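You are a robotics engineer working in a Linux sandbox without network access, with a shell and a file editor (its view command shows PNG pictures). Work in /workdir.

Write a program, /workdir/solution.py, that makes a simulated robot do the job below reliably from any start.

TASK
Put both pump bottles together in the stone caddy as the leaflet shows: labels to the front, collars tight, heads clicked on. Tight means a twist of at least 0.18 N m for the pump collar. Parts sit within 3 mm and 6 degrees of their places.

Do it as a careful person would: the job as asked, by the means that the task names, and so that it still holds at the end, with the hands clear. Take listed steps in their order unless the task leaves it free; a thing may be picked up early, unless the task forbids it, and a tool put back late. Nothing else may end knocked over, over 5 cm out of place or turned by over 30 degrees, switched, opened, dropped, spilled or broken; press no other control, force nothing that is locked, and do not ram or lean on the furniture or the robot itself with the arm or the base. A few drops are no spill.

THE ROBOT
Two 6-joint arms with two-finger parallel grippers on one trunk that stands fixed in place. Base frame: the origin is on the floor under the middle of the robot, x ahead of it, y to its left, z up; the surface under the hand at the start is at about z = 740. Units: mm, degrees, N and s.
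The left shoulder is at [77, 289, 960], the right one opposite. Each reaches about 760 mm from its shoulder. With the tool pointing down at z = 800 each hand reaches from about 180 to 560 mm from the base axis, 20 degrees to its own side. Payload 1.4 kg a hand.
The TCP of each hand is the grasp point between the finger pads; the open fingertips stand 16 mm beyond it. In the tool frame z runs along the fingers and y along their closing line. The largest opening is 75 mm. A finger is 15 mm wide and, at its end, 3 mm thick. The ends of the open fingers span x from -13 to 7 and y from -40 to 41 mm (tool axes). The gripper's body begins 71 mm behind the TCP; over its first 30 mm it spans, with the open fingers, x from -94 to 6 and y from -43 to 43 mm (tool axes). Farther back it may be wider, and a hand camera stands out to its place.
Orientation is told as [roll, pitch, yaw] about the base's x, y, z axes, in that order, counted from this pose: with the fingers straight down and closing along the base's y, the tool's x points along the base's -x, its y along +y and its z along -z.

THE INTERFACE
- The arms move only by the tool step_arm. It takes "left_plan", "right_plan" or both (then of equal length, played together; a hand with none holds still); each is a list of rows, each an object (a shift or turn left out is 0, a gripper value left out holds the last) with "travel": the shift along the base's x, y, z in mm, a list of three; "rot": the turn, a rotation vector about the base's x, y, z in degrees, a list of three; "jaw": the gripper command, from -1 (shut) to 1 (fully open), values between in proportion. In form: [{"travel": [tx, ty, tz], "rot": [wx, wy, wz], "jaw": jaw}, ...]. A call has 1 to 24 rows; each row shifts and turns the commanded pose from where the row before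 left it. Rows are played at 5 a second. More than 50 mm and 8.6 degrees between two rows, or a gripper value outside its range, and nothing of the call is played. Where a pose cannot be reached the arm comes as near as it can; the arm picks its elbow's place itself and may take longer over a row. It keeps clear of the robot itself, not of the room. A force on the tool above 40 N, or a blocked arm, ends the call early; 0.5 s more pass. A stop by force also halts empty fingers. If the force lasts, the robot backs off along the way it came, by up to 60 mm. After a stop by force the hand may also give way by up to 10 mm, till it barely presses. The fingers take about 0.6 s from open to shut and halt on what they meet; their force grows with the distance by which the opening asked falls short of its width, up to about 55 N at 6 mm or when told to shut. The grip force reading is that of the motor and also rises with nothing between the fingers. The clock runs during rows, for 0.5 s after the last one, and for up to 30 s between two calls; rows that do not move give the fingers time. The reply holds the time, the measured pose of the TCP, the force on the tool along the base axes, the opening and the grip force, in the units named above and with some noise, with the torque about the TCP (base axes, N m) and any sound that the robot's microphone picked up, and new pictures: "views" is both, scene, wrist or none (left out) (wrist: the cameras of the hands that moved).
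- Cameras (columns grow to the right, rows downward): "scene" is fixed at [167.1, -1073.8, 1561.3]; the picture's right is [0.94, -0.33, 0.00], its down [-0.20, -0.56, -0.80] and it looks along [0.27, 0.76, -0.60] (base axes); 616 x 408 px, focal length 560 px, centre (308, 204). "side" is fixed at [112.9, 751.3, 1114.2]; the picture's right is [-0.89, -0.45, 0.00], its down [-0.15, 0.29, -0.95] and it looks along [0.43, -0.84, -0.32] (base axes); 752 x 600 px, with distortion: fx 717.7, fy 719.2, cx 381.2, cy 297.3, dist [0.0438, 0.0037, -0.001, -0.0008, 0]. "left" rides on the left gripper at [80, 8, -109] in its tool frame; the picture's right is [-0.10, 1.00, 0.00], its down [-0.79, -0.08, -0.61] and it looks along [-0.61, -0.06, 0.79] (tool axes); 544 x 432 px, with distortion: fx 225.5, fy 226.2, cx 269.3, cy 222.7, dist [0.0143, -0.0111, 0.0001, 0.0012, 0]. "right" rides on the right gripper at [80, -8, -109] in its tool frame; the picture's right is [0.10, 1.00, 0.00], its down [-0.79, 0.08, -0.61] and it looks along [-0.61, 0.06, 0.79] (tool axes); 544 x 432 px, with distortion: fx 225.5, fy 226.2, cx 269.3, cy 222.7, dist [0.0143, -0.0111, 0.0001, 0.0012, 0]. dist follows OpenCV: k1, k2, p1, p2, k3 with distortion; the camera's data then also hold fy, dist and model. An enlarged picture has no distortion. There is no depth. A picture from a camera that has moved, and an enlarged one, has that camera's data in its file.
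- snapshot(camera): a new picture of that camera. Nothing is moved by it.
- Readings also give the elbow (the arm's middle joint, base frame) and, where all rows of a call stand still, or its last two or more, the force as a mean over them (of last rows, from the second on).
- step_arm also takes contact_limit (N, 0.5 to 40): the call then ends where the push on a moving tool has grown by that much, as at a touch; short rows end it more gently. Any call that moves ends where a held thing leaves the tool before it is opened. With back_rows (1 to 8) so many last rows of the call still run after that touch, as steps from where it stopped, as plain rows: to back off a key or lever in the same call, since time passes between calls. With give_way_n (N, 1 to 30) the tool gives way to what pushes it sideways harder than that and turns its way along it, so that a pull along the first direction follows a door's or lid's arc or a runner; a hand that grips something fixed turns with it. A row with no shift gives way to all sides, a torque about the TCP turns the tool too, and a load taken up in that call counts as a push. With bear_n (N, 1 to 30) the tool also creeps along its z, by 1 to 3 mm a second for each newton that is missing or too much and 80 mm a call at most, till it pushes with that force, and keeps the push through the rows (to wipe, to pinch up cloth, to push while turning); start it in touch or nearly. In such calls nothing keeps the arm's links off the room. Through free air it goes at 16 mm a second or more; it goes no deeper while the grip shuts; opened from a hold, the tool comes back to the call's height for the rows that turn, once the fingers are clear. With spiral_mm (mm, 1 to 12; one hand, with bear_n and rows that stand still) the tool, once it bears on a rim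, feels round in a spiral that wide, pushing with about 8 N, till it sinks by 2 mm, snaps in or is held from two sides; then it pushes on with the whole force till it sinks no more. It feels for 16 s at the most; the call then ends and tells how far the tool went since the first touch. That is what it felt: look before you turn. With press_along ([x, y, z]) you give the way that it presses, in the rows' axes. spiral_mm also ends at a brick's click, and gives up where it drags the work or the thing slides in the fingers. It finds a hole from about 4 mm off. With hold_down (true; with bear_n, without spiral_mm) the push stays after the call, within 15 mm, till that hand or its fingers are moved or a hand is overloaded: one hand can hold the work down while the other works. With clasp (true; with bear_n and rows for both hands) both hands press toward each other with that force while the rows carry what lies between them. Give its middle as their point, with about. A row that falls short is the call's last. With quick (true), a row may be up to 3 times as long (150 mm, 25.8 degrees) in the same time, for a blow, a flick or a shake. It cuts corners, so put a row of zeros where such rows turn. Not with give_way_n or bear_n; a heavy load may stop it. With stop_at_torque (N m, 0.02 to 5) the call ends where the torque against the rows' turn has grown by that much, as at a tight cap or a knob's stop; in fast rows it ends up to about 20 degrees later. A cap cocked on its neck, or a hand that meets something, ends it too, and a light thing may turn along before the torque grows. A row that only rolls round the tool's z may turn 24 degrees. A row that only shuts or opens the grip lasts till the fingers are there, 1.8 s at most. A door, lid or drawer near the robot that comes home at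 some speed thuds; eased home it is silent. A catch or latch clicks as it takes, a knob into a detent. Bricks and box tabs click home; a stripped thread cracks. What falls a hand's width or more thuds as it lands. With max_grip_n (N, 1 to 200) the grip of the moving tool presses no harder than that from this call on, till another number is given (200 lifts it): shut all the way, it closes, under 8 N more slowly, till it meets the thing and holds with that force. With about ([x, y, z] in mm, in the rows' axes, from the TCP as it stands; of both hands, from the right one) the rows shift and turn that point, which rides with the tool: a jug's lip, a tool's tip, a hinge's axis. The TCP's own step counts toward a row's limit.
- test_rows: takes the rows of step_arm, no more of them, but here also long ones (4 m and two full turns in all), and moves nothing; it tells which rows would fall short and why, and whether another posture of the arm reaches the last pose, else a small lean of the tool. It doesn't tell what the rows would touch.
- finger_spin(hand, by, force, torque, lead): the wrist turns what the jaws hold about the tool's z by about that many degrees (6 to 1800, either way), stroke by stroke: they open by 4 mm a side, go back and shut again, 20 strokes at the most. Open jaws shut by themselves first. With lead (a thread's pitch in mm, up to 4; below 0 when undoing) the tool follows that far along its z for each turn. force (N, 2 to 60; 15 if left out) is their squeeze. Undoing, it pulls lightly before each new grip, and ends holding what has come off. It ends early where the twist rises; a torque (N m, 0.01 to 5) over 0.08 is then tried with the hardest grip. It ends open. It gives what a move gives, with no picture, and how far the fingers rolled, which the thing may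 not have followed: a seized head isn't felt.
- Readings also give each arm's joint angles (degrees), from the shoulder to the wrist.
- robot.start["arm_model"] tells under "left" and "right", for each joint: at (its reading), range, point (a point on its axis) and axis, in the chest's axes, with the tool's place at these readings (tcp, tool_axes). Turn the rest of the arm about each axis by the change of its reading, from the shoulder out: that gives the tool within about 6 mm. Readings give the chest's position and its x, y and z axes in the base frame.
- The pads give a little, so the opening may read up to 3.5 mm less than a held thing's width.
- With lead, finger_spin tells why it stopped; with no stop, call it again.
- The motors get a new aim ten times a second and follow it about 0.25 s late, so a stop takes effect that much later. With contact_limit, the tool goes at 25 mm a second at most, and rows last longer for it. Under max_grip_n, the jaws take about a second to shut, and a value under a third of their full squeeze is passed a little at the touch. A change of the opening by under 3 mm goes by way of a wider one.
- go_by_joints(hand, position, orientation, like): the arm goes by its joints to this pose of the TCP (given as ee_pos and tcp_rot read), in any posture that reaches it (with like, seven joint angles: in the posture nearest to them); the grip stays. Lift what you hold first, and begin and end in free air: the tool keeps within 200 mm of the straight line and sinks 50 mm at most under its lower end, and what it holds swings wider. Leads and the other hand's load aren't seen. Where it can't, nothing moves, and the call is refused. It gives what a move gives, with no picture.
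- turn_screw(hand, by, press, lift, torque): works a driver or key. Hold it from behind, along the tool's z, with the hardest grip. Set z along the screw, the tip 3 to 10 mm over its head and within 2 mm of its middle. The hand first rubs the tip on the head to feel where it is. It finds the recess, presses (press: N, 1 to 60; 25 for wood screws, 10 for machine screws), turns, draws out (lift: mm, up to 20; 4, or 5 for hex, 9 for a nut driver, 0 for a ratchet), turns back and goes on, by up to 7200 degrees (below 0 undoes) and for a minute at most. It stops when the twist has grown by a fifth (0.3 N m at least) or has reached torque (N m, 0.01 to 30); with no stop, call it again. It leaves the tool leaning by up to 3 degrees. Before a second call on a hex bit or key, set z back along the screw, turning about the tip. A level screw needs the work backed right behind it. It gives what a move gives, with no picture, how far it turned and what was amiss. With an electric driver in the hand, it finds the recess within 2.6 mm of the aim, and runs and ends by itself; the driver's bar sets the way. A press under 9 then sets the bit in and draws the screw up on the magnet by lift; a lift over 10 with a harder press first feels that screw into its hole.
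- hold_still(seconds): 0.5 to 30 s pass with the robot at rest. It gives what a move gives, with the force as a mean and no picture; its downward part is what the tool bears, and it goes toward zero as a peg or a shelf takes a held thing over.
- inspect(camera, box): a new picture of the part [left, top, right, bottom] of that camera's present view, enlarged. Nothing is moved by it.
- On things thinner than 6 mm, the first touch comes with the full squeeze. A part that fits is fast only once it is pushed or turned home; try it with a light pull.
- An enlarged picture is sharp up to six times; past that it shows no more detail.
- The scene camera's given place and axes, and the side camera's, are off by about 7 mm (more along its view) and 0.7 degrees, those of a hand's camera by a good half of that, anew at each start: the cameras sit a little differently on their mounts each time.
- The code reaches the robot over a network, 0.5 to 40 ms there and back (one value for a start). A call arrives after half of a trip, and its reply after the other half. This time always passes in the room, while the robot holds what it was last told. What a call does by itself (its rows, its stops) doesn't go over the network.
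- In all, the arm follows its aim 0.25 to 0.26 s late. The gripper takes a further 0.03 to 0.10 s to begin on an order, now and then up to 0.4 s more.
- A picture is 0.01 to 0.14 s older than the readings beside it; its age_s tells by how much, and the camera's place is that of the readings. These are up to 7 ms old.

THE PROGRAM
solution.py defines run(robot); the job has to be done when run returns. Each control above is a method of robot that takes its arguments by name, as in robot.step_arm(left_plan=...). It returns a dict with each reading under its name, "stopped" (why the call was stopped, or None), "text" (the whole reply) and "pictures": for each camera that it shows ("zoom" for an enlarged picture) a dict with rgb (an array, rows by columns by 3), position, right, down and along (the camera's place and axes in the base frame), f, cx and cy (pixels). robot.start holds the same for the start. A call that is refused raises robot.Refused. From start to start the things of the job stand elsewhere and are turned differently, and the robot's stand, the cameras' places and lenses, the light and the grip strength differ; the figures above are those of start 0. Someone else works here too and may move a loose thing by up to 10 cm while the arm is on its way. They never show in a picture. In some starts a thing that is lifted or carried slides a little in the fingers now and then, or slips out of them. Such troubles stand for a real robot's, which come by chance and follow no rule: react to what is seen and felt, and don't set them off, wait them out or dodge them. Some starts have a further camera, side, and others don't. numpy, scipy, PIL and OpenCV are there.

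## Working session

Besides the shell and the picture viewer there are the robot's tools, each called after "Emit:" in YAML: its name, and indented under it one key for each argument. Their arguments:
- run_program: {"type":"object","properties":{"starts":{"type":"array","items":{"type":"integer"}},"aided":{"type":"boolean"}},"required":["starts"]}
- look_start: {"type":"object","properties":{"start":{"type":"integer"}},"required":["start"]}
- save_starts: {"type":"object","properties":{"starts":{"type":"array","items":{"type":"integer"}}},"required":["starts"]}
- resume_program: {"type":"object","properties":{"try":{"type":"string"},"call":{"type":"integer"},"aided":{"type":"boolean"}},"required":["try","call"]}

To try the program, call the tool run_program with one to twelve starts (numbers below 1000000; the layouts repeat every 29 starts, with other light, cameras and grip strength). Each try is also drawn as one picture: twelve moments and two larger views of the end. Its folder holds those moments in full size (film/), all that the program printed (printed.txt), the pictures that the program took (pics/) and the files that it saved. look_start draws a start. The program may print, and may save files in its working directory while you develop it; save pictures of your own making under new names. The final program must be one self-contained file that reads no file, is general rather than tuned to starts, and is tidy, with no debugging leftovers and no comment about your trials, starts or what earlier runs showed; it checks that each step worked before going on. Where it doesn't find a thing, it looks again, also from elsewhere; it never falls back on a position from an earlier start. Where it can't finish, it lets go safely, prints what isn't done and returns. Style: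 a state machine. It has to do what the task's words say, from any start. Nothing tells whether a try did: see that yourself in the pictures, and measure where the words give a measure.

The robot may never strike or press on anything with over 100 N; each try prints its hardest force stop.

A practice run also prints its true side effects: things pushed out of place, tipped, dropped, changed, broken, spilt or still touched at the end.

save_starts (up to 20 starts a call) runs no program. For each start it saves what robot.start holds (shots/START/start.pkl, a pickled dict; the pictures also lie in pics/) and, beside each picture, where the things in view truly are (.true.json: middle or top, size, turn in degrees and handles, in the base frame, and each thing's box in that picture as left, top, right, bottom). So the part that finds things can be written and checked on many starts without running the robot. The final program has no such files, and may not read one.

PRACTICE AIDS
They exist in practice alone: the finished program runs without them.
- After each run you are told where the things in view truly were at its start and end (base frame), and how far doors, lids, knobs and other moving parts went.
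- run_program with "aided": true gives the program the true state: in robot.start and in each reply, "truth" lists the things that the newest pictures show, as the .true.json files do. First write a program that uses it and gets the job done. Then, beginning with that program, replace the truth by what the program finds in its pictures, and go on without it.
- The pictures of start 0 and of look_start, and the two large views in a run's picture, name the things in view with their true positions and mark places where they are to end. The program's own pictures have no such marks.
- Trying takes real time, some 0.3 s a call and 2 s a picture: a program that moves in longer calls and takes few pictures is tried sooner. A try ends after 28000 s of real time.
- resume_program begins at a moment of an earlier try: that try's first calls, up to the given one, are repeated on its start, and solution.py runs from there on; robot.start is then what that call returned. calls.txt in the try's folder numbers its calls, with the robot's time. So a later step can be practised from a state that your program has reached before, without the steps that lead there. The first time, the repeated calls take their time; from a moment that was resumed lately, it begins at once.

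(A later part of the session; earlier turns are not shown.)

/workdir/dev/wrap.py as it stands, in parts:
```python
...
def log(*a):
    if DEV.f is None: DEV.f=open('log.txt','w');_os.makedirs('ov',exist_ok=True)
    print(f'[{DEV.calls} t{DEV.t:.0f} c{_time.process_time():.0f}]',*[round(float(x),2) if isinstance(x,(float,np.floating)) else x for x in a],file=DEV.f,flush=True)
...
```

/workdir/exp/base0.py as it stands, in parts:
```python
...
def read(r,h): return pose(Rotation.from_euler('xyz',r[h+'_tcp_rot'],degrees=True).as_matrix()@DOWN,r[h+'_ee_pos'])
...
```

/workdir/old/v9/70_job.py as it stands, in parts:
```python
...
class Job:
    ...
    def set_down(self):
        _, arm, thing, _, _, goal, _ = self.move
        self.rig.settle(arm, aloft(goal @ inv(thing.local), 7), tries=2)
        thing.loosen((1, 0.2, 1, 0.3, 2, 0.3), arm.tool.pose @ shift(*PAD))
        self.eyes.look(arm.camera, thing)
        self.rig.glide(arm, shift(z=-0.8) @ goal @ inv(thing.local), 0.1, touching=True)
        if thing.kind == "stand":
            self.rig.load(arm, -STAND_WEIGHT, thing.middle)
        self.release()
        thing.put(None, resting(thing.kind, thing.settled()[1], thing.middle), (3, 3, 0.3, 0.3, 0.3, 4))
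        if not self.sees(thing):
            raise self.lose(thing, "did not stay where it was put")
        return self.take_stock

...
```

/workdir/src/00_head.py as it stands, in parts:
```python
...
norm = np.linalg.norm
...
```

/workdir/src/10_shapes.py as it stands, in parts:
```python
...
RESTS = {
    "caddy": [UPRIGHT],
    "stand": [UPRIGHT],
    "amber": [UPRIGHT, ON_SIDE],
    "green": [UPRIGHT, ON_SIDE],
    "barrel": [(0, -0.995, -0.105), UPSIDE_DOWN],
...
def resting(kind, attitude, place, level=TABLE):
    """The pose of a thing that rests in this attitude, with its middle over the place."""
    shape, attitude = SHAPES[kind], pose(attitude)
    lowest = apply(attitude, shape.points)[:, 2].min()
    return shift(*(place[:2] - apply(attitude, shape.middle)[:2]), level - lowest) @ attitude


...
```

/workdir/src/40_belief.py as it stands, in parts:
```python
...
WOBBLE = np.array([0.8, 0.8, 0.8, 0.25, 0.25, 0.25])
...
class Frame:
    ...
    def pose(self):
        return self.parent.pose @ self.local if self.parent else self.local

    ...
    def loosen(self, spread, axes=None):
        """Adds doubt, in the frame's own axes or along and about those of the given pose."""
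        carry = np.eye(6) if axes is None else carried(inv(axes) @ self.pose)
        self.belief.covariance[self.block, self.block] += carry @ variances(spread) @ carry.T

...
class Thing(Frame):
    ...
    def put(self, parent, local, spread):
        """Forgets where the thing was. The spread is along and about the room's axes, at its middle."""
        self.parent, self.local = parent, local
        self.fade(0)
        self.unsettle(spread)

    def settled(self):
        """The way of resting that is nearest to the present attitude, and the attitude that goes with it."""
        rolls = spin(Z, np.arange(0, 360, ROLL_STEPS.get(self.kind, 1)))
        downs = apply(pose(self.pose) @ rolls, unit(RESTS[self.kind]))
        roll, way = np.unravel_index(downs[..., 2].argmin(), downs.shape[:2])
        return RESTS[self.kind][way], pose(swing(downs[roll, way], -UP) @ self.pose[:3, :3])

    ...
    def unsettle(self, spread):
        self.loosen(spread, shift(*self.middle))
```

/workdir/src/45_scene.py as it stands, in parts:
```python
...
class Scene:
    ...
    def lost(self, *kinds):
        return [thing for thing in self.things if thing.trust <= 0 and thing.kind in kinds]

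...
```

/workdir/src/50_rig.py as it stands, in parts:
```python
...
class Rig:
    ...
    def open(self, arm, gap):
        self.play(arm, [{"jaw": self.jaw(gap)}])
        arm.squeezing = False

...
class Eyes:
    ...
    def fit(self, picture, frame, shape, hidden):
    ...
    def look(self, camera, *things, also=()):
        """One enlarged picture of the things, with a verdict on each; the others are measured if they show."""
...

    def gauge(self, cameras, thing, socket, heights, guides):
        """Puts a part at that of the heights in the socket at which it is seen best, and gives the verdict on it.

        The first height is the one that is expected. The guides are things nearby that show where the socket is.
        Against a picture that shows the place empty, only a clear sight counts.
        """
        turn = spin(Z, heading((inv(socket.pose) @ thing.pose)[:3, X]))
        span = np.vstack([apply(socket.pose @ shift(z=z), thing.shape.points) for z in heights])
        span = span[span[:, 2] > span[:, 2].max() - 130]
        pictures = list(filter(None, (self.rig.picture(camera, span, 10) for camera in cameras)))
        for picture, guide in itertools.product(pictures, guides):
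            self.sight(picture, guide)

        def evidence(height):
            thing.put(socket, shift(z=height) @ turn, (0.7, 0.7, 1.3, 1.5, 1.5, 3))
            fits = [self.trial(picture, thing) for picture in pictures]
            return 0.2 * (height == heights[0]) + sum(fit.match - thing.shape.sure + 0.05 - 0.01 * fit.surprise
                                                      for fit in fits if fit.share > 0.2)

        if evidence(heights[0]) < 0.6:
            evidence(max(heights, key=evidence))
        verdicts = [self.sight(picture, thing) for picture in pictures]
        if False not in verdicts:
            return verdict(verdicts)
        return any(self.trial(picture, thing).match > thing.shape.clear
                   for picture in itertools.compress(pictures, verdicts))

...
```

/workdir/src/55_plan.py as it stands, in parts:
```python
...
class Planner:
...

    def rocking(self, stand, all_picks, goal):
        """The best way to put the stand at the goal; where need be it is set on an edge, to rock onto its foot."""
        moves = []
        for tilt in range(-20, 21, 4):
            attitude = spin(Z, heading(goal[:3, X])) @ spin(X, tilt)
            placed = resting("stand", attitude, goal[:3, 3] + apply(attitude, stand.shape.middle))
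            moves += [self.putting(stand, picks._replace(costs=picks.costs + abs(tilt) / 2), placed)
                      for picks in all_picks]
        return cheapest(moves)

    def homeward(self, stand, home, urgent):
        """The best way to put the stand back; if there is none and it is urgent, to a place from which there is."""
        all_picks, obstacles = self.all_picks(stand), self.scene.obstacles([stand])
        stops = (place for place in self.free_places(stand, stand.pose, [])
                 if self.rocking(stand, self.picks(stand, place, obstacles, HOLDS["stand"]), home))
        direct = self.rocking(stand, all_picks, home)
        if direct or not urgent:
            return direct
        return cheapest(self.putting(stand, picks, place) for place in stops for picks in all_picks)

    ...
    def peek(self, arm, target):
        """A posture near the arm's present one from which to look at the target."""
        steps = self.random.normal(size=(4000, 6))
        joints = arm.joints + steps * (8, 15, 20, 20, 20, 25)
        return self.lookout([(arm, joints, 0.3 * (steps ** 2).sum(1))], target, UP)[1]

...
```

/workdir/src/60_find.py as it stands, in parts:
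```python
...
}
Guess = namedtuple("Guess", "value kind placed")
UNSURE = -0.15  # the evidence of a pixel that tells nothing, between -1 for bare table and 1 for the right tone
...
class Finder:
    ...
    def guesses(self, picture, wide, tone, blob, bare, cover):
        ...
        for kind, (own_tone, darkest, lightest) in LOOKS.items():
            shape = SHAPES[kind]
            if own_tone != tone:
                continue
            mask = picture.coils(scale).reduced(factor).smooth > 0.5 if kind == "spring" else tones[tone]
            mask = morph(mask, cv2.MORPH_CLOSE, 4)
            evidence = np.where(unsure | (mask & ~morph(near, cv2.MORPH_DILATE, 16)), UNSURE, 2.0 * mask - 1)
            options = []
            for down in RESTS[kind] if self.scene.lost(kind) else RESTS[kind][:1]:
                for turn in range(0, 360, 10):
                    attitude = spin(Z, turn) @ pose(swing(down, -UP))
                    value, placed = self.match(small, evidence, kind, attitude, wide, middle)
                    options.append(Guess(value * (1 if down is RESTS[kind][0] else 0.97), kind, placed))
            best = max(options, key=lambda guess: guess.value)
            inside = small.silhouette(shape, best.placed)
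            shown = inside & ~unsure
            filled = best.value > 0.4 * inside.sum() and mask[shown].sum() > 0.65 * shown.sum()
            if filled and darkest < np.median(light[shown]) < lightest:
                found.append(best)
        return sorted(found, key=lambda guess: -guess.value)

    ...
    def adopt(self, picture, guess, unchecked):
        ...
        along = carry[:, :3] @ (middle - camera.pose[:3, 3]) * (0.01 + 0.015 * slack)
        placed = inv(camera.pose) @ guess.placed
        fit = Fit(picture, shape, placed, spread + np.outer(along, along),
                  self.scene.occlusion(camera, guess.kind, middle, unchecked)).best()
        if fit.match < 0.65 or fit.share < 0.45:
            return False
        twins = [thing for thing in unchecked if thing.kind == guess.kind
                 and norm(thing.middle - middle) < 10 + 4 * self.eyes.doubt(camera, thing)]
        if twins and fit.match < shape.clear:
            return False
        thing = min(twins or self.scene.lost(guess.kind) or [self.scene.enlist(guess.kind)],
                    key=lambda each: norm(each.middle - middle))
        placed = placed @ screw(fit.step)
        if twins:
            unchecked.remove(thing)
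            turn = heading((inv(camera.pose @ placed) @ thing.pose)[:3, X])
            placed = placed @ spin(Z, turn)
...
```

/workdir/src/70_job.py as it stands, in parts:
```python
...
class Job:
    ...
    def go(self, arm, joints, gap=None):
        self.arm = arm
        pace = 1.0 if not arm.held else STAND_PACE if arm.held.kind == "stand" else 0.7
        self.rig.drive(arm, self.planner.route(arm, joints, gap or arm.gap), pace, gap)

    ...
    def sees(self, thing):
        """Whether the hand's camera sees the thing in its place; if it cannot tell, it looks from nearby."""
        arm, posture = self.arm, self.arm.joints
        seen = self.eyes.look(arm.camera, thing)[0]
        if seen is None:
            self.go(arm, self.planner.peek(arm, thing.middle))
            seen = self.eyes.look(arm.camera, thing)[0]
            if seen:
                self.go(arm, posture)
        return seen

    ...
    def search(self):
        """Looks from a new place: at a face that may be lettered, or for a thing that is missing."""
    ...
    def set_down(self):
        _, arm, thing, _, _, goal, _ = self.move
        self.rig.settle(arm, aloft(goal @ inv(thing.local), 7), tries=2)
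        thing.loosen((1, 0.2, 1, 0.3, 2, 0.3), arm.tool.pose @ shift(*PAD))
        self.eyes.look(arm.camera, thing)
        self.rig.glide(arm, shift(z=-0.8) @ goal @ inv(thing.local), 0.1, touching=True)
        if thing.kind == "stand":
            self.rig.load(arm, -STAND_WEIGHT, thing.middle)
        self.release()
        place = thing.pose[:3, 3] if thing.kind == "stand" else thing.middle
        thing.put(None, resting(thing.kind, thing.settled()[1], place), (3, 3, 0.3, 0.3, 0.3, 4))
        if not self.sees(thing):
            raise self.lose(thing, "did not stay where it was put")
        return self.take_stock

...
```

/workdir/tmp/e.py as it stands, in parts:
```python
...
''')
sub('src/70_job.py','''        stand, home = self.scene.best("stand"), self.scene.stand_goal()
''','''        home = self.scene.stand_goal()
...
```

```bash
cd /workdir && cat > tmp/s.py <<'E'
import glob,re
for f in sorted(glob.glob('runs/0[234]*_start*/log.txt')):
    L=open(f).read().splitlines()
    for i,l in enumerate(L):
        if ' blob ' in l and i+2<len(L) and ' fit ' in L[i+1] and ' at [' in L[i+2]:
            t=float(re.search(r'tilt ([\d.]+)',L[i+2]).group(1))
            if t>20:
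                print(f.split('/')[1],re.search(r'fit (.*) step',L[i+1]).group(1),'|',L[i+2].split('] ',1)[1].strip()[:120])
E
python -m tmp.s | tail -60
```

```text
039_start150 40 left barrel m0.71 s0.76 x0 | barrel at [ 606.1 -440.2  751.8] tilt 84.0 yaw 49.1
039_start150 47 left barrel m0.77 s0.73 x0 | barrel at [ 607.8 -441.7  751.8] tilt 84.0 yaw 48.7
039_start160 7 scene barrel m0.81 s1.00 x0 | barrel at [ 492.9 -383.5  751.8] tilt 83.9 yaw 128.8
039_start160 8 scene barrel m0.82 s1.00 x0 | barrel at [ 783.8 -446.7  751.8] tilt 83.9 yaw 43.3
039_start160 31 left barrel m0.87 s1.00 x0 | barrel at [ 485.3 -381.9  751.7] tilt 83.9 yaw 128.6
040_start151 7 scene barrel m0.85 s1.00 x0 | barrel at [ 408.3 -519.2  751.8] tilt 84.0 yaw 28.7
040_start151 8 scene barrel m0.92 s1.00 x0 | barrel at [ 783.8 -299.1  751.8] tilt 84.0 yaw 52.1
040_start151 38 left barrel m0.80 s1.00 x2 | barrel at [ 411.9 -520.7  751.7] tilt 83.9 yaw 28.8
040_start151 46 left barrel m0.85 s0.94 x1 | barrel at [ 412.6 -520.7  751.7] tilt 83.9 yaw 28.7
040_start152 7 scene barrel m0.93 s1.00 x0 | barrel at [ 707.7 -344.4  751.8] tilt 83.9 yaw -10.0
040_start152 8 scene barrel m0.88 s1.00 x0 | barrel at [ 571.5 -526.3  751.8] tilt 83.9 yaw -9.5
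040_start153 7 scene barrel m0.80 s1.00 x0 | barrel at [ 442.9 -382.   751.8] tilt 84.0 yaw 55.9
040_start153 9 scene barrel m0.90 s1.00 x0 | barrel at [ 334.  -341.8  751.8] tilt 83.9 yaw 151.0
040_start154 7 scene barrel m0.84 s1.00 x0 | barrel at [ 352.3 -393.7  751.8] tilt 83.9 yaw 15.7
040_start154 26 side barrel m0.92 s1.00 x0 | barrel at [ 500.  -433.1  751.8] tilt 83.9 yaw -121.2
040_start154 38 left barrel m0.82 s1.00 x0 | barrel at [ 363.7 -396.1  751.7] tilt 83.9 yaw 16.7
040_start155 7 scene barrel m0.91 s1.00 x0 | barrel at [ 465.1 -196.2  751.8] tilt 83.9 yaw 23.9
040_start155 8 scene barrel m0.98 s1.00 x0 | barrel at [ 446.6 -322.3  751.8] tilt 84.0 yaw 51.2
040_start156 7 scene barrel m0.85 s1.00 x0 | barrel at [ 349.4 -432.7  751.8] tilt 83.9 yaw 123.9
040_start156 8 scene barrel m0.87 s0.89 x0 | barrel at [435.2 -31.4 751.8] tilt 84.0 yaw -75.7
040_start157 7 scene barrel m0.71 s1.00 x0 | barrel at [ 634.8 -249.3  751.8] tilt 83.9 yaw -84.7
040_start157 8 scene barrel m0.89 s1.00 x0 | barrel at [ 368.7 -397.8  751.8] tilt 84.0 yaw -174.9
040_start158 7 scene barrel m0.77 s1.00 x0 | barrel at [ 373.5 -225.2  751.8] tilt 84.0 yaw -94.6
040_start158 8 scene barrel m0.97 s1.00 x0 | barrel at [523.7 222.6 751.8] tilt 84.0 yaw 46.7
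040_start159 7 scene barrel m0.71 s1.00 x0 | barrel at [ 372.7 -472.9  751.8] tilt 84.0 yaw -90.5
040_start159 8 scene barrel m0.89 s1.00 x0 | barrel at [ 463.5 -357.9  751.8] tilt 83.9 yaw -166.0
040_start159 37 left barrel m0.84 s1.00 x1 | barrel at [ 377.8 -467.9  751.8] tilt 83.9 yaw -89.9
040_start164 7 scene barrel m0.92 s1.00 x0 | barrel at [ 598.2 -224.1  751.8] tilt 84.0 yaw 109.8
040_start164 11 scene barrel m0.88 s1.00 x0 | barrel at [ 408.2 -495.2  751.8] tilt 83.9 yaw 160.8
040_start178 7 scene barrel m0.94 s0.95 x0 | barrel at [ 580.  -148.8  751.8] tilt 83.9 yaw -33.7
040_start178 45 right barrel m0.81 s1.00 x0 | barrel at [ 348.3 -280.   751.8] tilt 84.0 yaw -70.4
040_start207 3 scene barrel m0.66 s1.00 x0 | barrel at [ 354.5 -258.3  751.8] tilt 84.0 yaw -64.2
040_start207 8 scene barrel m0.96 s0.85 x0 | barrel at [ 588.5 -141.2  751.8] tilt 83.9 yaw -34.4
040_start207 47 right barrel m0.69 s1.00 x0 | barrel at [ 347.9 -278.2  751.8] tilt 84.0 yaw -70.5
042_start2019 7 scene barrel m0.85 s1.00 x0 | barrel at [ 541.6 -219.7  751.8] tilt 84.0 yaw 69.1 TRUE d=[-2.4 -3.7 -0.2] tilt 84 yaw 69.0
042_start2019 11 scene barrel m0.89 s1.00 x0 | barrel at [ 551.1 -410.   751.8] tilt 83.9 yaw 179.1 TRUE d=[-2.9 -5.  -0.2] tilt 84 yaw 179.0
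042_start2036 7 scene barrel m0.89 s1.00 x0 | barrel at [ 797.3 -296.9  751.8] tilt 83.9 yaw 51.3 TRUE d=[ 6.3  2.1 -0.2] tilt 84 yaw 52.0
042_start2036 8 scene barrel m0.92 s1.00 x0 | barrel at [ 418.9 -511.9  751.8] tilt 84.0 yaw 28.1 TRUE d=[1.9 5.1 0.8] tilt 84 yaw 29.0
042_start2036 37 left barrel m0.74 s1.00 x1 | barrel at [ 793.2 -296.2  751.7] tilt 83.8 yaw 52.1 TRUE d=[ 2.2  2.8 -0.3] tilt 84 yaw 52.0
042_start2045 7 scene barrel m0.77 s1.00 x0 | barrel at [ 762.2 -468.7  751.8] tilt 84.0 yaw 42.3 TRUE d=[ -7.8 -23.7  -0.2] tilt 84 yaw 43.0
042_start2045 8 scene barrel m0.84 s1.00 x0 | barrel at [ 471.4 -399.   751.8] tilt 84.0 yaw 128.5 TRUE d=[ -9.6 -19.   -0.2] tilt 84 yaw 129.0
042_start2045 39 left barrel m0.93 s1.00 x2 | barrel at [ 476.1 -394.6  751.8] tilt 83.9 yaw 128.4 TRUE d=[ -4.9 -14.6  -0.2] tilt 84 yaw 129.0
042_start2048 7 scene barrel m0.75 s1.00 x0 | barrel at [ 536.5 -218.1  751.8] tilt 84.0 yaw 69.5 TRUE d=[-7.5 -2.1 -0.2] tilt 84 yaw 69.0
042_start2048 9 scene barrel m0.89 s1.00 x0 | barrel at [ 546.9 -407.8  751.8] tilt 83.9 yaw 179.4 TRUE d=[-7.1 -2.8 -0.2] tilt 84 yaw 179.0
042_start2048 44 left barrel m0.82 s1.00 x1 | barrel at [ 548.2 -416.9  751.8] tilt 83.9 yaw 179.4 TRUE d=[ -5.8 -11.9  -0.2] tilt 84 yaw 179.0
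042_start2074 7 scene barrel m0.90 s1.00 x0 | barrel at [ 492.5 -398.6  751.8] tilt 83.9 yaw 129.0 TRUE d=[ 11.5 -18.6  -0.2] tilt 84 yaw 129.0
042_start2074 8 scene barrel m0.88 s0.93 x0 | barrel at [ 783.  -462.4  751.8] tilt 84.0 yaw 43.1 TRUE d=[ 13.  -17.4  -0.2] tilt 84 yaw 43.0
042_start2074 41 left barrel m0.82 s1.00 x1 | barrel at [ 485.4 -392.   751.7] tilt 83.9 yaw 128.4 TRUE d=[  4.4 -12.   -0.3] tilt 84 yaw 129.0
042_start2077 7 scene barrel m0.95 s1.00 x0 | barrel at [ 541.2 -215.2  751.8] tilt 84.0 yaw 68.8 TRUE d=[-2.8  0.8 -0.2] tilt 84 yaw 69.0
042_start2077 8 scene barrel m0.90 s1.00 x0 | barrel at [ 550.2 -404.6  751.8] tilt 84.0 yaw 179.2 TRUE d=[-3.8  0.4 -0.2] tilt 84 yaw 179.0
042_start2106 7 scene barrel m0.78 s1.00 x0 | barrel at [ 550.5 -215.4  751.8] tilt 84.0 yaw 68.9 TRUE d=[ 6.5  0.6 -0.2] tilt 84 yaw 69.0
042_start2106 11 scene barrel m0.86 s1.00 x0 | barrel at [ 560.3 -404.1  751.8] tilt 83.9 yaw 179.3 TRUE d=[ 6.3  0.9 -0.2] tilt 84 yaw 179.0
042_start2132 7 scene barrel m0.97 s1.00 x0 | barrel at [ 486.8 -384.7  751.8] tilt 84.0 yaw 128.3 TRUE d=[ 5.8 -4.7 -0.2] tilt 84 yaw 129.0
042_start2132 8 scene barrel m0.94 s0.83 x0 | barrel at [ 776.3 -451.5  751.8] tilt 84.0 yaw 42.6 TRUE d=[ 6.3 -6.5 -0.2] tilt 84 yaw 43.0
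042_start2132 38 left barrel m0.72 s1.00 x0 | barrel at [ 483.4 -386.4  751.7] tilt 83.9 yaw 128.4 TRUE d=[ 2.4 -6.4 -0.3] tilt 84 yaw 129.0
042_start2135 7 scene barrel m0.79 s1.00 x0 | barrel at [ 544.3 -228.3  751.8] tilt 84.0 yaw 68.9 TRUE d=[  0.3 -12.3  -0.2] tilt 84 yaw 69.0
042_start2135 10 scene barrel m0.79 s1.00 x0 | barrel at [ 554.6 -418.3  751.8] tilt 84.0 yaw 179.4 TRUE d=[  0.6 -13.3  -0.2] tilt 84 yaw 179.0
042_start2135 79 right amber m0.73 s1.00 x1 | amber at [793.8  74.4 765. ] tilt 90.0 yaw -2.5 TRUE d=[ 33.8  15.4 -29. ] tilt 0 yaw -57.0
042_start2164 7 scene barrel m0.72 s1.00 x0 | barrel at [ 553.4 -219.   751.8] tilt 84.0 yaw 69.5 TRUE d=[ 9.4 -3.  -0.2] tilt 84 yaw 69.0
042_start2164 8 scene barrel m0.85 s1.00 x0 | barrel at [ 563.  -408.6  751.8] tilt 84.0 yaw 179.4 TRUE d=[ 9.  -3.6 -0.2] tilt 84 yaw 179.0
```

```bash
cd /workdir && python -m tmp.s | grep -v " barrel m" | cut -c1-150 | tail -40
```

```text
023_start9 114 right spring m0.75 s0.63 x11 | spring at [401.2 -67.7 877.6] tilt 59.8 yaw 64.9 TRUE d=[-2.8 -1.7  3.6] tilt 1 yaw -177.0
030_start38 494 side head m0.93 s1.00 x0 | head at [ 484.8 -441.2  752.5] tilt 180.0 yaw -142.2
032_start1000 53 scene amber m0.92 s1.00 x0 | amber at [290.1 -10.7 765. ] tilt 90.1 yaw -39.0 TRUE d=[-9.9  4.3 -0. ] tilt 90 yaw 45.0
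032_start1001 199 left green m0.70 s1.00 x1 | green at [675.8  23.8 765. ] tilt 89.9 yaw 79.6 TRUE d=[  9.8 -19.2  -7. ] tilt 90 yaw -36.0
032_start1001 269 left green m0.73 s1.00 x0 | green at [677.6  39.3 765. ] tilt 90.0 yaw -1.9 TRUE d=[11.6 -3.7 -7. ] tilt 90 yaw -36.0
032_start1001 308 left green m0.84 s0.82 x1 | green at [681.4  29.2 765. ] tilt 89.9 yaw 76.7 TRUE d=[ 15.4 -13.8  -7. ] tilt 90 yaw -36.0
032_start1002 83 side amber m0.94 s0.85 x1 | amber at [483.  107.6 765. ] tilt 90.1 yaw -51.6 TRUE d=[-4.  13.6 -0. ] tilt 90 yaw -157.0
032_start1002 89 scene amber m0.96 s1.00 x5 | amber at [483.1 108.1 764.9] tilt 89.9 yaw 105.4 TRUE d=[-3.9 14.1 -0.1] tilt 90 yaw -157.0
032_start1003 405 side head m0.97 s0.88 x0 | head at [518.3 265.7 753.6] tilt 89.9 yaw -48.1 TRUE d=[  7.3 -12.3  -0.4] tilt 90 yaw -47.0
032_start1003 408 left head m1.00 s0.46 x1 | head at [505.1 280.3 753.5] tilt 89.9 yaw -47.6 TRUE d=[-5.9  2.3 -0.5] tilt 90 yaw -47.0
032_start1006 188 side spring m0.80 s1.00 x0 | spring at [ 402.  -113.3  748.3] tilt 90.1 yaw -156.0 TRUE d=[ 1.  -7.3 -0.7] tilt 90 yaw -71.0
032_start1006 191 right spring m0.77 s1.00 x2 | spring at [ 402.3 -113.6  748.3] tilt 90.1 yaw -166.1 TRUE d=[ 1.3 -7.6 -0.7] tilt 90 yaw -71.0
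032_start1006 319 scene piston m0.97 s0.81 x1 | piston at [ 527.8 -157.4  748. ] tilt 96.0 yaw -86.3 TRUE d=[ 0.8 -7.4  0. ] tilt 96 yaw -62.0
032_start1007 142 left green m0.66 s0.90 x1 | green at [484.9 -20.2 765. ] tilt 90.0 yaw 145.3 TRUE d=[  2.9   1.8 -20. ] tilt 64 yaw -158.0
032_start1007 252 right green m0.91 s0.95 x0 | green at [531.5  -8.9 765. ] tilt 90.0 yaw -176.7 TRUE d=[-0.5  2.1  0. ] tilt 90 yaw -77.0
032_start1008 259 side piston m0.95 s1.00 x1 | piston at [ 383.9 -346.2  748. ] tilt 96.1 yaw 22.5 TRUE d=[ 3.9 -3.2  0. ] tilt 96 yaw 153.0
032_start1008 260 scene piston m0.95 s1.00 x1 | piston at [ 384.  -346.1  748. ] tilt 96.1 yaw 22.4 TRUE d=[ 4.  -3.1 -0. ] tilt 96 yaw 153.0
032_start1008 331 side collar m0.99 s0.90 x1 | collar at [451.  253.4 760.6] tilt 112.1 yaw 47.3 TRUE d=[ 7.  -1.6 -0.4] tilt 111 yaw 20.0
032_start1008 387 left collar m0.94 s1.00 x2 | collar at [516.3 284.  760.5] tilt 112.0 yaw -90.3 TRUE d=[ 8.3  0.  -0.5] tilt 111 yaw -120.0
032_start1008 447 scene head m0.78 s1.00 x0 | head at [342.7 263.7 753.6] tilt 90.0 yaw 34.0 TRUE d=[ 6.7 -0.3  1.6] tilt 180 yaw 143.0
032_start1008 451 scene head m0.81 s0.82 x0 | head at [342.8 263.8 753.6] tilt 90.0 yaw 34.4 TRUE d=[ 6.8 -0.2  1.6] tilt 180 yaw 143.0
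032_start1008 453 left head m0.89 s1.00 x1 | head at [340.1 265.5 752.6] tilt 180.0 yaw 142.7 TRUE d=[4.1 1.5 0.6] tilt 180 yaw 143.0
035_start1002 81 side amber m0.95 s0.63 x1 | amber at [447.3  89.1 765. ] tilt 90.1 yaw -81.9 TRUE d=[-2.7 -2.9 -0. ] tilt 90 yaw -28.0
035_start1002 465 side collar m0.93 s1.00 x0 | collar at [375.6 378.7 754.7] tilt 179.9 yaw 71.2 TRUE d=[-0.4 -3.3 -0.3] tilt 180 yaw 48.0
035_start1002 466 scene collar m0.97 s1.00 x1 | collar at [375.5 379.2 754.6] tilt 179.9 yaw 71.0 TRUE d=[-0.5 -2.8 -0.4] tilt 180 yaw 48.0
035_start1005 349 right collar m0.93 s1.00 x0 | collar at [460.4 -45.2 760.6] tilt 112.1 yaw 179.0 TRUE d=[ 2.4  6.8 -0.4] tilt 109 yaw 30.0
035_start1010 197 side spring m0.85 s1.00 x2 | spring at [ 425.  -167.1  748.3] tilt 89.9 yaw 129.4 TRUE d=[-4.  -6.1 -0.7] tilt 90 yaw 42.0
035_start1010 266 side spring m0.85 s1.00 x2 | spring at [ 424.7 -167.2  748.3] tilt 89.9 yaw 129.3 TRUE d=[-4.3 -6.2 -0.7] tilt 90 yaw 42.0
035_start1011 393 side piston m0.89 s1.00 x1 | piston at [ 388.8 -159.8  748. ] tilt 96.3 yaw 54.2 TRUE d=[-4.2  5.2  0. ] tilt 96 yaw -36.0
039_start145 262 side piston m0.96 s0.83 x0 | piston at [ 483.1 -294.8  748. ] tilt 96.1 yaw 66.1
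042_start2135 79 right amber m0.73 s1.00 x1 | amber at [793.8  74.4 765. ] tilt 90.0 yaw -2.5 TRUE d=[ 33.8  15.4 -29. ] tilt 0 yaw -57.0
```

```bash
cd /workdir && export OMP_NUM_THREADS=1 OPENBLAS_NUM_THREADS=1 && cat > tmp/s.py <<'E'
from dev.sub import *
sub('src/60_find.py','Guess = namedtuple("Guess", "value kind placed")','Guess = namedtuple("Guess", "value kind placed toppled")',
'''            for down in RESTS[kind] if self.scene.lost(kind) else RESTS[kind][:1]:
                for turn in range(0, 360, 10):
''','''            for down in RESTS[kind] if self.scene.lost(kind) else RESTS[kind][:1]:
                toppled = down is not RESTS[kind][0]
                for turn in range(0, 360, 10):
''',
'Guess(value * (1 if down is RESTS[kind][0] else 0.97), kind, placed)','Guess(value * (0.97 if toppled else 1), kind, placed, toppled)',
'if twins and fit.match < shape.clear:','if (twins or guess.toppled) and fit.match < shape.clear:')
sub('src/50_rig.py','''    def gauge(self, cameras''','''    def seek(self, arm, thing):
        """The verdict of a hand's camera on a thing; a loose one that is not seen at once is sought farther afield."""
        seen = self.look(arm.camera, thing)[0]
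        if seen is False and not thing.parent:
            arm.wobble.loosen(6 * WOBBLE)
            thing.unsettle((7, 7, 0, 0, 0, 3))
            return bool(self.look(arm.camera, thing)[0])
        return seen

    def gauge(self, cameras''')
sub('src/70_job.py','''        seen = self.eyes.look(arm.camera, thing)[0]
        if seen is None:
            self.go(arm, self.planner.peek(arm, thing.middle))
            seen = self.eyes.look(arm.camera, thing)[0]
''','''        seen = self.eyes.seek(arm, thing)
        if seen is None:
            self.go(arm, self.planner.peek(arm, thing.middle))
            seen = self.eyes.seek(arm, thing)
''',
'''        place = thing.pose[:3, 3] if thing.kind == "stand" else thing.middle
        thing.put(None, resting(thing.kind, thing.settled()[1], place), (3, 3, 0.3, 0.3, 0.3, 4))
''','''        place = thing.pose[:3, 3] if thing.kind == "stand" else thing.middle
        slack = 3 + norm((place - thing.middle)[:2]) / 2
        thing.put(None, resting(thing.kind, thing.settled()[1], place), (slack, slack, 0.3, 0.3, 0.3, 4))
''')
E
python -m tmp.s; sed -n 1,400p src/55_plan.py | grep -n "def rocking" ; python - <<'E'
s=open('/workdir/src/55_plan.py').read()
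i=s.index('    def rocking');print(s[i:i+1500]); i=s.index('    def homeward');print(s[i:i+1500])
E
grep -B1 -A3 "== set_down" runs/042_start*/log.txt | grep "stand at" | head -0; for r in runs/042_start*; do echo $r; awk '/== set_down/{f=1} /== (choose|recover)/{f=0} f&&/stand at|fit.*stand/' $r/log.txt | cut -c1-130 | grep -v "fit"; done
```

```text
172:    def rocking(self, stand, all_picks, goal):
    def rocking(self, stand, all_picks, goal):
        """The best way to put the stand at the goal; where need be it is set on an edge, to rock onto its foot."""
        moves = []
        for tilt in range(-20, 21, 4):
            attitude = spin(Z, heading(goal[:3, X])) @ spin(X, tilt)
            placed = resting("stand", attitude, goal[:3, 3] + apply(attitude, stand.shape.middle))
            moves += [self.putting(stand, picks._replace(costs=picks.costs + abs(tilt) / 2), placed)
                      for picks in all_picks]
        return cheapest(moves)

    def homeward(self, stand, home, urgent):
        """The best way to put the stand back; if there is none and it is urgent, to a place from which there is."""
        all_picks, obstacles = self.all_picks(stand), self.scene.obstacles([stand])
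        stops = (place for place in self.free_places(stand, stand.pose, [])
                 if self.rocking(stand, self.picks(stand, place, obstacles, HOLDS["stand"]), home))
        direct = self.rocking(stand, all_picks, home)
        if direct or not urgent:
            return direct
        return cheapest(self.putting(stand, picks, place) for place in stops for picks in all_picks)

    def skim(self, arm, thing, grip, goal):
        """Postures that take a thing straight to the goal just above the table; None if that way is not free."""
        start, end = (placed @ shift(*thing.shape.middle) for placed in (thing.pose, goal))
        middles = [start @ screw(part * unscr
    def homeward(self, stand, home, urgent):
        """The best way to put the stand back; if there is none and it is urgent, to a place from which there is."""
        all_picks, obstacles = self.all_picks(stand), self.scene.obstacles([stand])
        stops = (place for place in self.free_places(stand, stand.pose, [])
                 if self.rocking(stand, self.picks(stand, place, obstacles, HOLDS["stand"]), home))
        direct = self.rocking(stand, all_picks, home)
        if direct or not urgent:
            return direct
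        return cheapest(self.putting(stand, picks, place) for place in stops for picks in all_picks)

    def skim(self, arm, thing, grip, goal):
        """Postures that take a thing straight to the goal just above the table; None if that way is not free."""
        start, end = (placed @ shift(*thing.shape.middle) for placed in (thing.pose, goal))
        middles = [start @ screw(part * unscrew(inv(start) @ end)) for part in np.linspace(0, 1, 16)]
        way = np.array([resting(thing.kind, middle, middle[:3, 3], TABLE + SKIM) for middle in middles])
        obstacles = self.scene.obstacles([thing])
        room = self.scene.distances(place_balls(way, thing.balls), obstacles, 0).min(1)
        able = self.strain(arm, way @ grip, 0, FULL_GAP, obstacles).max() < np.inf
        return arm.joints_for(way @ grip) if able and room.min() > min(10, room[0] - 1, room[-1] - 1) else None

    def free_places(self, thing, attitude, keep_off):
        """Poses o
runs/042_start2019
[83 t78 c48]        stand at [ 630.5 -470.6  793.5] tilt 12.8 yaw 59.9 TRUE d=[-0.5 -8.6 -1.5] tilt 13 yaw -120.0
[196 t196 c73]        stand at [ 665.6 -274.1  795.3] tilt 16.2 yaw 90.0 TRUE d=[ 4.6 -4.1 -0.7] tilt 17 yaw -90.0
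[201 t201 c73]        stand at [ 673.2 -272.5  778. ] tilt 0.0 yaw 90.4 TRUE d=[11.2 -3.5 -0. ] tilt 0 yaw -90.0
runs/042_start2036
[83 t74 c44]        stand at [ 484.  -356.8  787.7] tilt 0.8 yaw 60.2 TRUE d=[-1.   0.2 -0.3] tilt 1 yaw -120.0
[88 t79 c44]        stand at [ 479.9 -357.2  778. ] tilt 0.0 yaw 60.1 TRUE d=[-1.1  0.8 -0. ] tilt 0 yaw -120.0
[164 t164 c57]        stand at [ 606.4 -312.2  789.5] tilt 10.2 yaw 90.1 TRUE d=[-1.6  3.8  1.5] tilt 10 yaw -90.0
[169 t169 c57]        stand at [ 610.  -312.7  778. ] tilt 0.1 yaw 90.1 TRUE d=[ 8.   3.3 -0. ] tilt 0 yaw -90.0
runs/042_start2045
[79 t73 c46]        stand at [ 547.4 -568.7  788.2] tilt 0.2 yaw 89.4 TRUE d=[ -6.6 -14.7   0.2] tilt 1 yaw -90.0
[84 t79 c46]        stand at [ 546.1 -567.9  778. ] tilt 0.0 yaw 89.7 TRUE d=[ -6.9 -13.9  -0. ] tilt 0 yaw -90.0
[162 t164 c66]        stand at [ 663.7 -429.8  786.3] tilt 3.2 yaw 89.7 TRUE d=[ -4.3 -12.8   0.3] tilt 3 yaw -90.0
[167 t170 c66]        stand at [ 666.3 -429.3  778. ] tilt 0.0 yaw 90.1 TRUE d=[ -1.7 -13.3  -0. ] tilt 0 yaw -90.0
runs/042_start2048
[83 t79 c50]        stand at [ 633.2 -474.4  786.6] tilt 0.5 yaw 59.8 TRUE d=[-1.8 -9.4 -3.4] tilt 1 yaw -120.0
[88 t83 c50]        stand at [ 631.1 -474.6  778. ] tilt 0.0 yaw 59.4 TRUE d=[-0.9 -7.6 -0. ] tilt 0 yaw -121.0
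[171 t178 c65]        stand at [ 659.6 -275.   795.8] tilt 20.3 yaw 90.0 TRUE d=[ 0.6 -6.   0.8] tilt 20 yaw -90.0
[176 t183 c65]        stand at [ 667.3 -274.2  778. ] tilt 0.1 yaw 90.3 TRUE d=[10.3 -6.2 -0. ] tilt 0 yaw -90.0
runs/042_start2074
[81 t76 c48]        stand at [ 556.9 -566.1  786.6] tilt 0.4 yaw 89.6 TRUE d=[  2.9 -16.1   0.6] tilt 1 yaw -90.0
[86 t82 c48]        stand at [ 557.4 -568.3  778. ] tilt 0.1 yaw 90.4 TRUE d=[  2.4 -19.3  -0. ] tilt 0 yaw -90.0
[161 t159 c61]        stand at [ 667.8 -431.8  789.1] tilt 11.4 yaw 89.5 TRUE d=[  4.8 -15.8  -0.9] tilt 11 yaw -90.0
[166 t165 c61]        stand at [ 672.7 -433.5  778. ] tilt 0.1 yaw 88.2 TRUE d=[ 10.7 -14.5  -0. ] tilt 0 yaw -92.0
runs/042_start2077
[82 t80 c49]        stand at [ 633.4 -462.   786.3] tilt 0.5 yaw 59.8 TRUE d=[-0.6 -0.  -0.7] tilt 0 yaw -120.0
[87 t85 c49]        stand at [ 633.2 -463.2  778. ] tilt 0.1 yaw 59.7 TRUE d=[-0.8  0.8 -0. ] tilt 0 yaw -121.0
[168 t179 c64]        stand at [ 670.4 -266.   785.4] tilt 0.2 yaw 90.0 TRUE d=[-1.6  3.   0.4] tilt 0 yaw -90.0
[173 t184 c64]        stand at [ 670.1 -265.   778. ] tilt 0.0 yaw 89.3 TRUE d=[-1.9  3.  -0. ] tilt 0 yaw -91.0
runs/042_start2106
[84 t84 c51]        stand at [ 641.2 -467.9  785.9] tilt 0.3 yaw 59.8 TRUE d=[ 1.2 -3.9 -2.1] tilt 0 yaw -120.0
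[89 t89 c52]        stand at [ 639.2 -468.   778. ] tilt 0.1 yaw 59.5 TRUE d=[ 0.2 -2.  -0. ] tilt 0 yaw -120.0
[161 t170 c65]        stand at [ 675.1 -268.1  787.7] tilt 4.2 yaw 89.9 TRUE d=[6.1 1.9 1.7] tilt 4 yaw -90.0
[166 t175 c65]        stand at [ 675.2 -268.9  778. ] tilt 0.0 yaw 89.1 TRUE d=[ 8.2  2.1 -0. ] tilt 0 yaw -91.0
runs/042_start2132
[80 t74 c46]        stand at [ 552.4 -560.6  786. ] tilt 0.4 yaw 89.6 TRUE d=[ 0.4 -7.6 -0. ] tilt 1 yaw -90.0
[85 t80 c46]        stand at [ 552.6 -564.   778. ] tilt 0.0 yaw 90.3 TRUE d=[ -1.4 -10.   -0. ] tilt 0 yaw -89.0
[167 t166 c59]        stand at [ 663.6 -422.6  788.4] tilt 10.8 yaw 89.8 TRUE d=[ 0.6 -7.6 -0.6] tilt 11 yaw -90.0
[172 t171 c59]        stand at [ 670.6 -422.5  778. ] tilt 0.1 yaw 90.4 TRUE d=[ 7.6 -7.5 -0. ] tilt 0 yaw -90.0
runs/042_start2135
[82 t82 c51]        stand at [ 641.1 -471.3  786.8] tilt 12.8 yaw 60.0 TRUE d=[ 2.1 -6.3  0.8] tilt 13 yaw -120.0
[102 t98 c55]        stand at [ 478.1 -471.4  787.4] tilt 0.7 yaw 120.1 TRUE d=[ 2.1 -2.4 -0.6] tilt 0 yaw -60.0
[107 t102 c55]        stand at [ 477.1 -470.9  778. ] tilt 0.0 yaw 119.9 TRUE d=[ 2.1 -1.9 -0. ] tilt 0 yaw -60.0
[253 t271 c102]        stand at [ 662.3 -270.9  792.3] tilt 19.1 yaw 89.9 TRUE d=[ 3.3 -1.9  1.3] tilt 20 yaw -90.0
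[258 t276 c103]        stand at [ 667.4 -269.5  778. ] tilt 0.1 yaw 90.2 TRUE d=[16.4 -1.5 -0. ] tilt 0 yaw -90.0
runs/042_start2164
[117 t107 c64]        stand at [ 476.6 -470.7  786.3] tilt 0.3 yaw 119.5 TRUE d=[ 3.6 -5.7  0.3] tilt 0 yaw -61.0
[122 t112 c64]        stand at [ 474.7 -470.4  778. ] tilt 0.0 yaw 119.4 TRUE d=[ 1.7 -5.4  0. ] tilt 0 yaw -61.0
[275 t302 c116]        stand at [ 657.3 -272.4  790.7] tilt 19.9 yaw 89.9 TRUE d=[ 2.3 -4.4  1.7] tilt 20 yaw -90.0
[350 t368 c122]        stand at [ 670.6 -270.3  786.7] tilt 3.6 yaw 89.7 TRUE d=[ 1.6 -3.3 -0.3] tilt 3 yaw -90.0
[355 t372 c122]        stand at [ 671.8 -269.2  778. ] tilt 0.0 yaw 90.0 TRUE d=[ 4.8 -6.2 -0. ] tilt 0 yaw -90.0
```

```bash
cd /workdir && export OMP_NUM_THREADS=1 OPENBLAS_NUM_THREADS=1 && cat > tmp/s.py <<'E'
from dev.sub import *
sub('src/70_job.py',
'''        place = thing.pose[:3, 3] if thing.kind == "stand" else thing.middle
        slack = 3 + norm((place - thing.middle)[:2]) / 2
        thing.put(None, resting(thing.kind, thing.settled()[1], place), (slack, slack, 0.3, 0.3, 0.3, 4))
''','''        thing.put(None, resting(thing.kind, thing.settled()[1], thing.middle), (3, 3, 0.3, 0.3, 0.3, 4))
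''')
E
python -m tmp.s; cat src/45_scene.py; python dev/lint.py | grep -v "unused local"; dev/B; wc -l solution.py
```

```text
# ---------------------------------------------------------------------------- the scene

BOTTLES = ("amber", "green")
PUMP_PARTS = ("barrel", "spring", "piston", "collar", "head")
DARK_KINDS = ("caddy", "collar", "head")
KIT = Counter(("leaflet", "caddy", "stand") + BOTTLES + 2 * PUMP_PARTS)
TRUNK = (np.eye(4), [Block(160, 500, 0, 0, 850)])
FINISHED_BOTTLE = BOTTLE_BLOCKS + [post(21, 96, 170)]
POCKET_FLOOR = 8.0
FULL_TRUST = 3


class Scene:
    """The arms, the cameras and the things, with what hides or blocks what."""

    def __init__(self, start):
        self.belief = belief = Belief()
        self.arms = [Arm(belief, name, start) for name in HANDS]
        self.fixed_cameras = [Camera(belief, None, camera_pose(data), (6, 6, 12, 0.6, 0.6, 0.6), name, data)
                              for name, data in start["pictures"].items() if name in ("scene", "side")]
        self.things, self.stand_home = [], None
        self.pockets = {side: Frame(belief, None, shift(x=POCKET_X[side], z=POCKET_FLOOR), np.zeros(6))
                        for side in BOTTLES}

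    def enlist(self, kind):
        self.things.append(Thing(self.belief, kind))
        return self.things[-1]

    def anchor(self):
        """Ties the pockets to the caddy, and notes where the stand belongs once it is found."""
        for pocket in self.pockets.values():
            pocket.parent = self.best("caddy") or pocket.parent
        stand = self.best("stand")
        if stand and stand.trust > 1 and not self.stand_home:
            self.stand_home = Frame(self.belief, stand, np.eye(4), np.zeros(6))
            self.stand_home.attach(None)

    def known(self, *kinds):
        """The things whose place is known, the most trusted first."""
        return sorted((thing for thing in self.things if thing.trust > 0 and (thing.kind in kinds or not kinds)),
                      key=lambda thing: -thing.trust)

    def best(self, kind):
        return next(iter(self.known(kind)), None)

    def unread(self):
        """The upright things whose lettered side is not yet known."""
        return [thing for thing in self.known()
                if not thing.is_read and thing.pose[Z, Z] > 0.9 and thing is self.best(thing.kind)]

    def loose(self, *kinds):
        return [thing for thing in self.known(*kinds or ("stand",) + BOTTLES + PUMP_PARTS) if thing.parent is None]

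    def lost(self, *kinds):
        return [thing for thing in self.things if thing.trust <= 0 and thing.kind in kinds]

    def missing(self):
        return KIT - Counter(thing.kind for thing in self.known())

    def stand_turn(self, placed):
        """How far the long axis of the stand, in this pose, is turned from the way it belongs."""
        turn = angle(placed[:3, X], (self.stand_home or self.best("stand")).pose[:3, X])
        return min(turn, 180 - turn)

    def stand_goal(self):
        """The pose to which the stand has to go back; None if it is there."""
        stand = self.best("stand")
        if not (stand and self.stand_home):
            return None
        home = self.stand_home.pose
        home = home @ spin(Z, 180 * (angle(home[:3, X], stand.pose[:3, X]) > 90))
        return home if norm(unscrew(inv(home) @ stand.pose)) > 22 else None

    def other(self, arm):
        return self.arms[arm is self.arms[0]]

    def occlusion(self, camera, kind, place, ignore):
        """A test of which points of a thing at this place, given in the camera's frame, cannot be made out.

        The outline of a dark thing is lost in front of other dark things as well as behind them.
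        """
        back = inv(camera.pose)
        middle = apply(back, place)
        dark = kind in DARK_KINDS
        covers = [(other.shape, other.pose, 1.0, dark and other.kind in DARK_KINDS)
                  for other in self.known() if other not in ignore]
        balls = np.zeros((0, 4))
        for arm in self.arms:
            covers += [(shape, placed, 1.0 if camera is arm.camera else 3.0, dark) for shape, placed in arm.outlines()]
            if camera is not arm.camera:
                covers.append((CAMERA_SHAPE, arm.tool.pose, 0.0, dark))
                balls = np.vstack([balls, place_balls(back, arm.link_balls(arm.joints))])
        near = []
        for shape, placed, grow, behind in covers:
            centre = apply(back @ placed, shape.middle)
            size = sum(math.asin(min(1, radius / norm(place))) for radius, place
                       in ((shape.radius, centre), (SHAPES[kind].radius + 20, middle)))
            if angle(centre, middle) * DEG < size:
                near.append((shape, inv(back @ placed), grow, 3 * behind))

        def hidden(points, outer=True):
            reach = np.clip(points @ balls[:, :3].T / (points * points).sum(1, keepdims=True), 0, 1)
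            result = (norm(reach[..., None] * points[:, None] - balls[:, :3], axis=2) < balls[:, 3]).any(1)
            for shape, into, grow, beyond in near:
                result |= shape.hides(into[:3, 3], apply(into, (1 + beyond * outer) * points), grow)
            return result

        return hidden

    def obstacles(self, ignore=()):
        return [TRUNK] + [(thing.pose, thing.blocks) for thing in self.known() if thing not in ignore]

    def lasting(self):
        """The obstacles that are there to stay, now or later."""
        reserved = [(pocket, FINISHED_BOTTLE) for pocket in self.pockets.values()]
        reserved += [(thing, thing.blocks) for thing in self.known("leaflet", "caddy")]
        reserved.append((self.stand_home, BLOCKS["stand"]))
        return [TRUNK] + [(frame.pose, blocks) for frame, blocks in reserved if frame]

    @staticmethod
    def distances(balls, obstacles, table=TABLE):
        """The distance of each ball to the table or the nearest obstacle, as far as that is under 40 mm."""
        flat = balls.reshape(-1, 4)
        points, radii = np.ascontiguousarray(flat[:, :3]), flat[:, 3]
        room = points[:, 2] - table - radii
        squares = (points * points).sum(1)
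        for placed, blocks in obstacles:
            size = max(norm([b.half_x, b.half_y + abs(b.y), max(b.top, -b.foot)]) for b in blocks)
            origin = placed[:3, 3]
            near = np.flatnonzero(squares - 2 * points @ origin + origin @ origin < (size + 40 + radii) ** 2)
            if len(near):
                local = apply(inv(placed), points[near])
                for block in blocks:
                    room[near] = np.minimum(room[near], block_distance(local, block) - radii[near])
        return room.reshape(balls.shape[:-1])


unused globals {'run'}
attrs never stored ['as_rotvec', 'equations', 'as_matrix', '_replace', 'from_matrix', 'neighbors', 'Refused', 'simplices', 'from_euler', 'step_arm', 'go_by_joints', 'nsimplex', 'snapshot', 'inspect', 'as_euler']
attrs never loaded []
lines 2672 >120: 0 >130: 0 max 120
2782 lines
2782 solution.py
```

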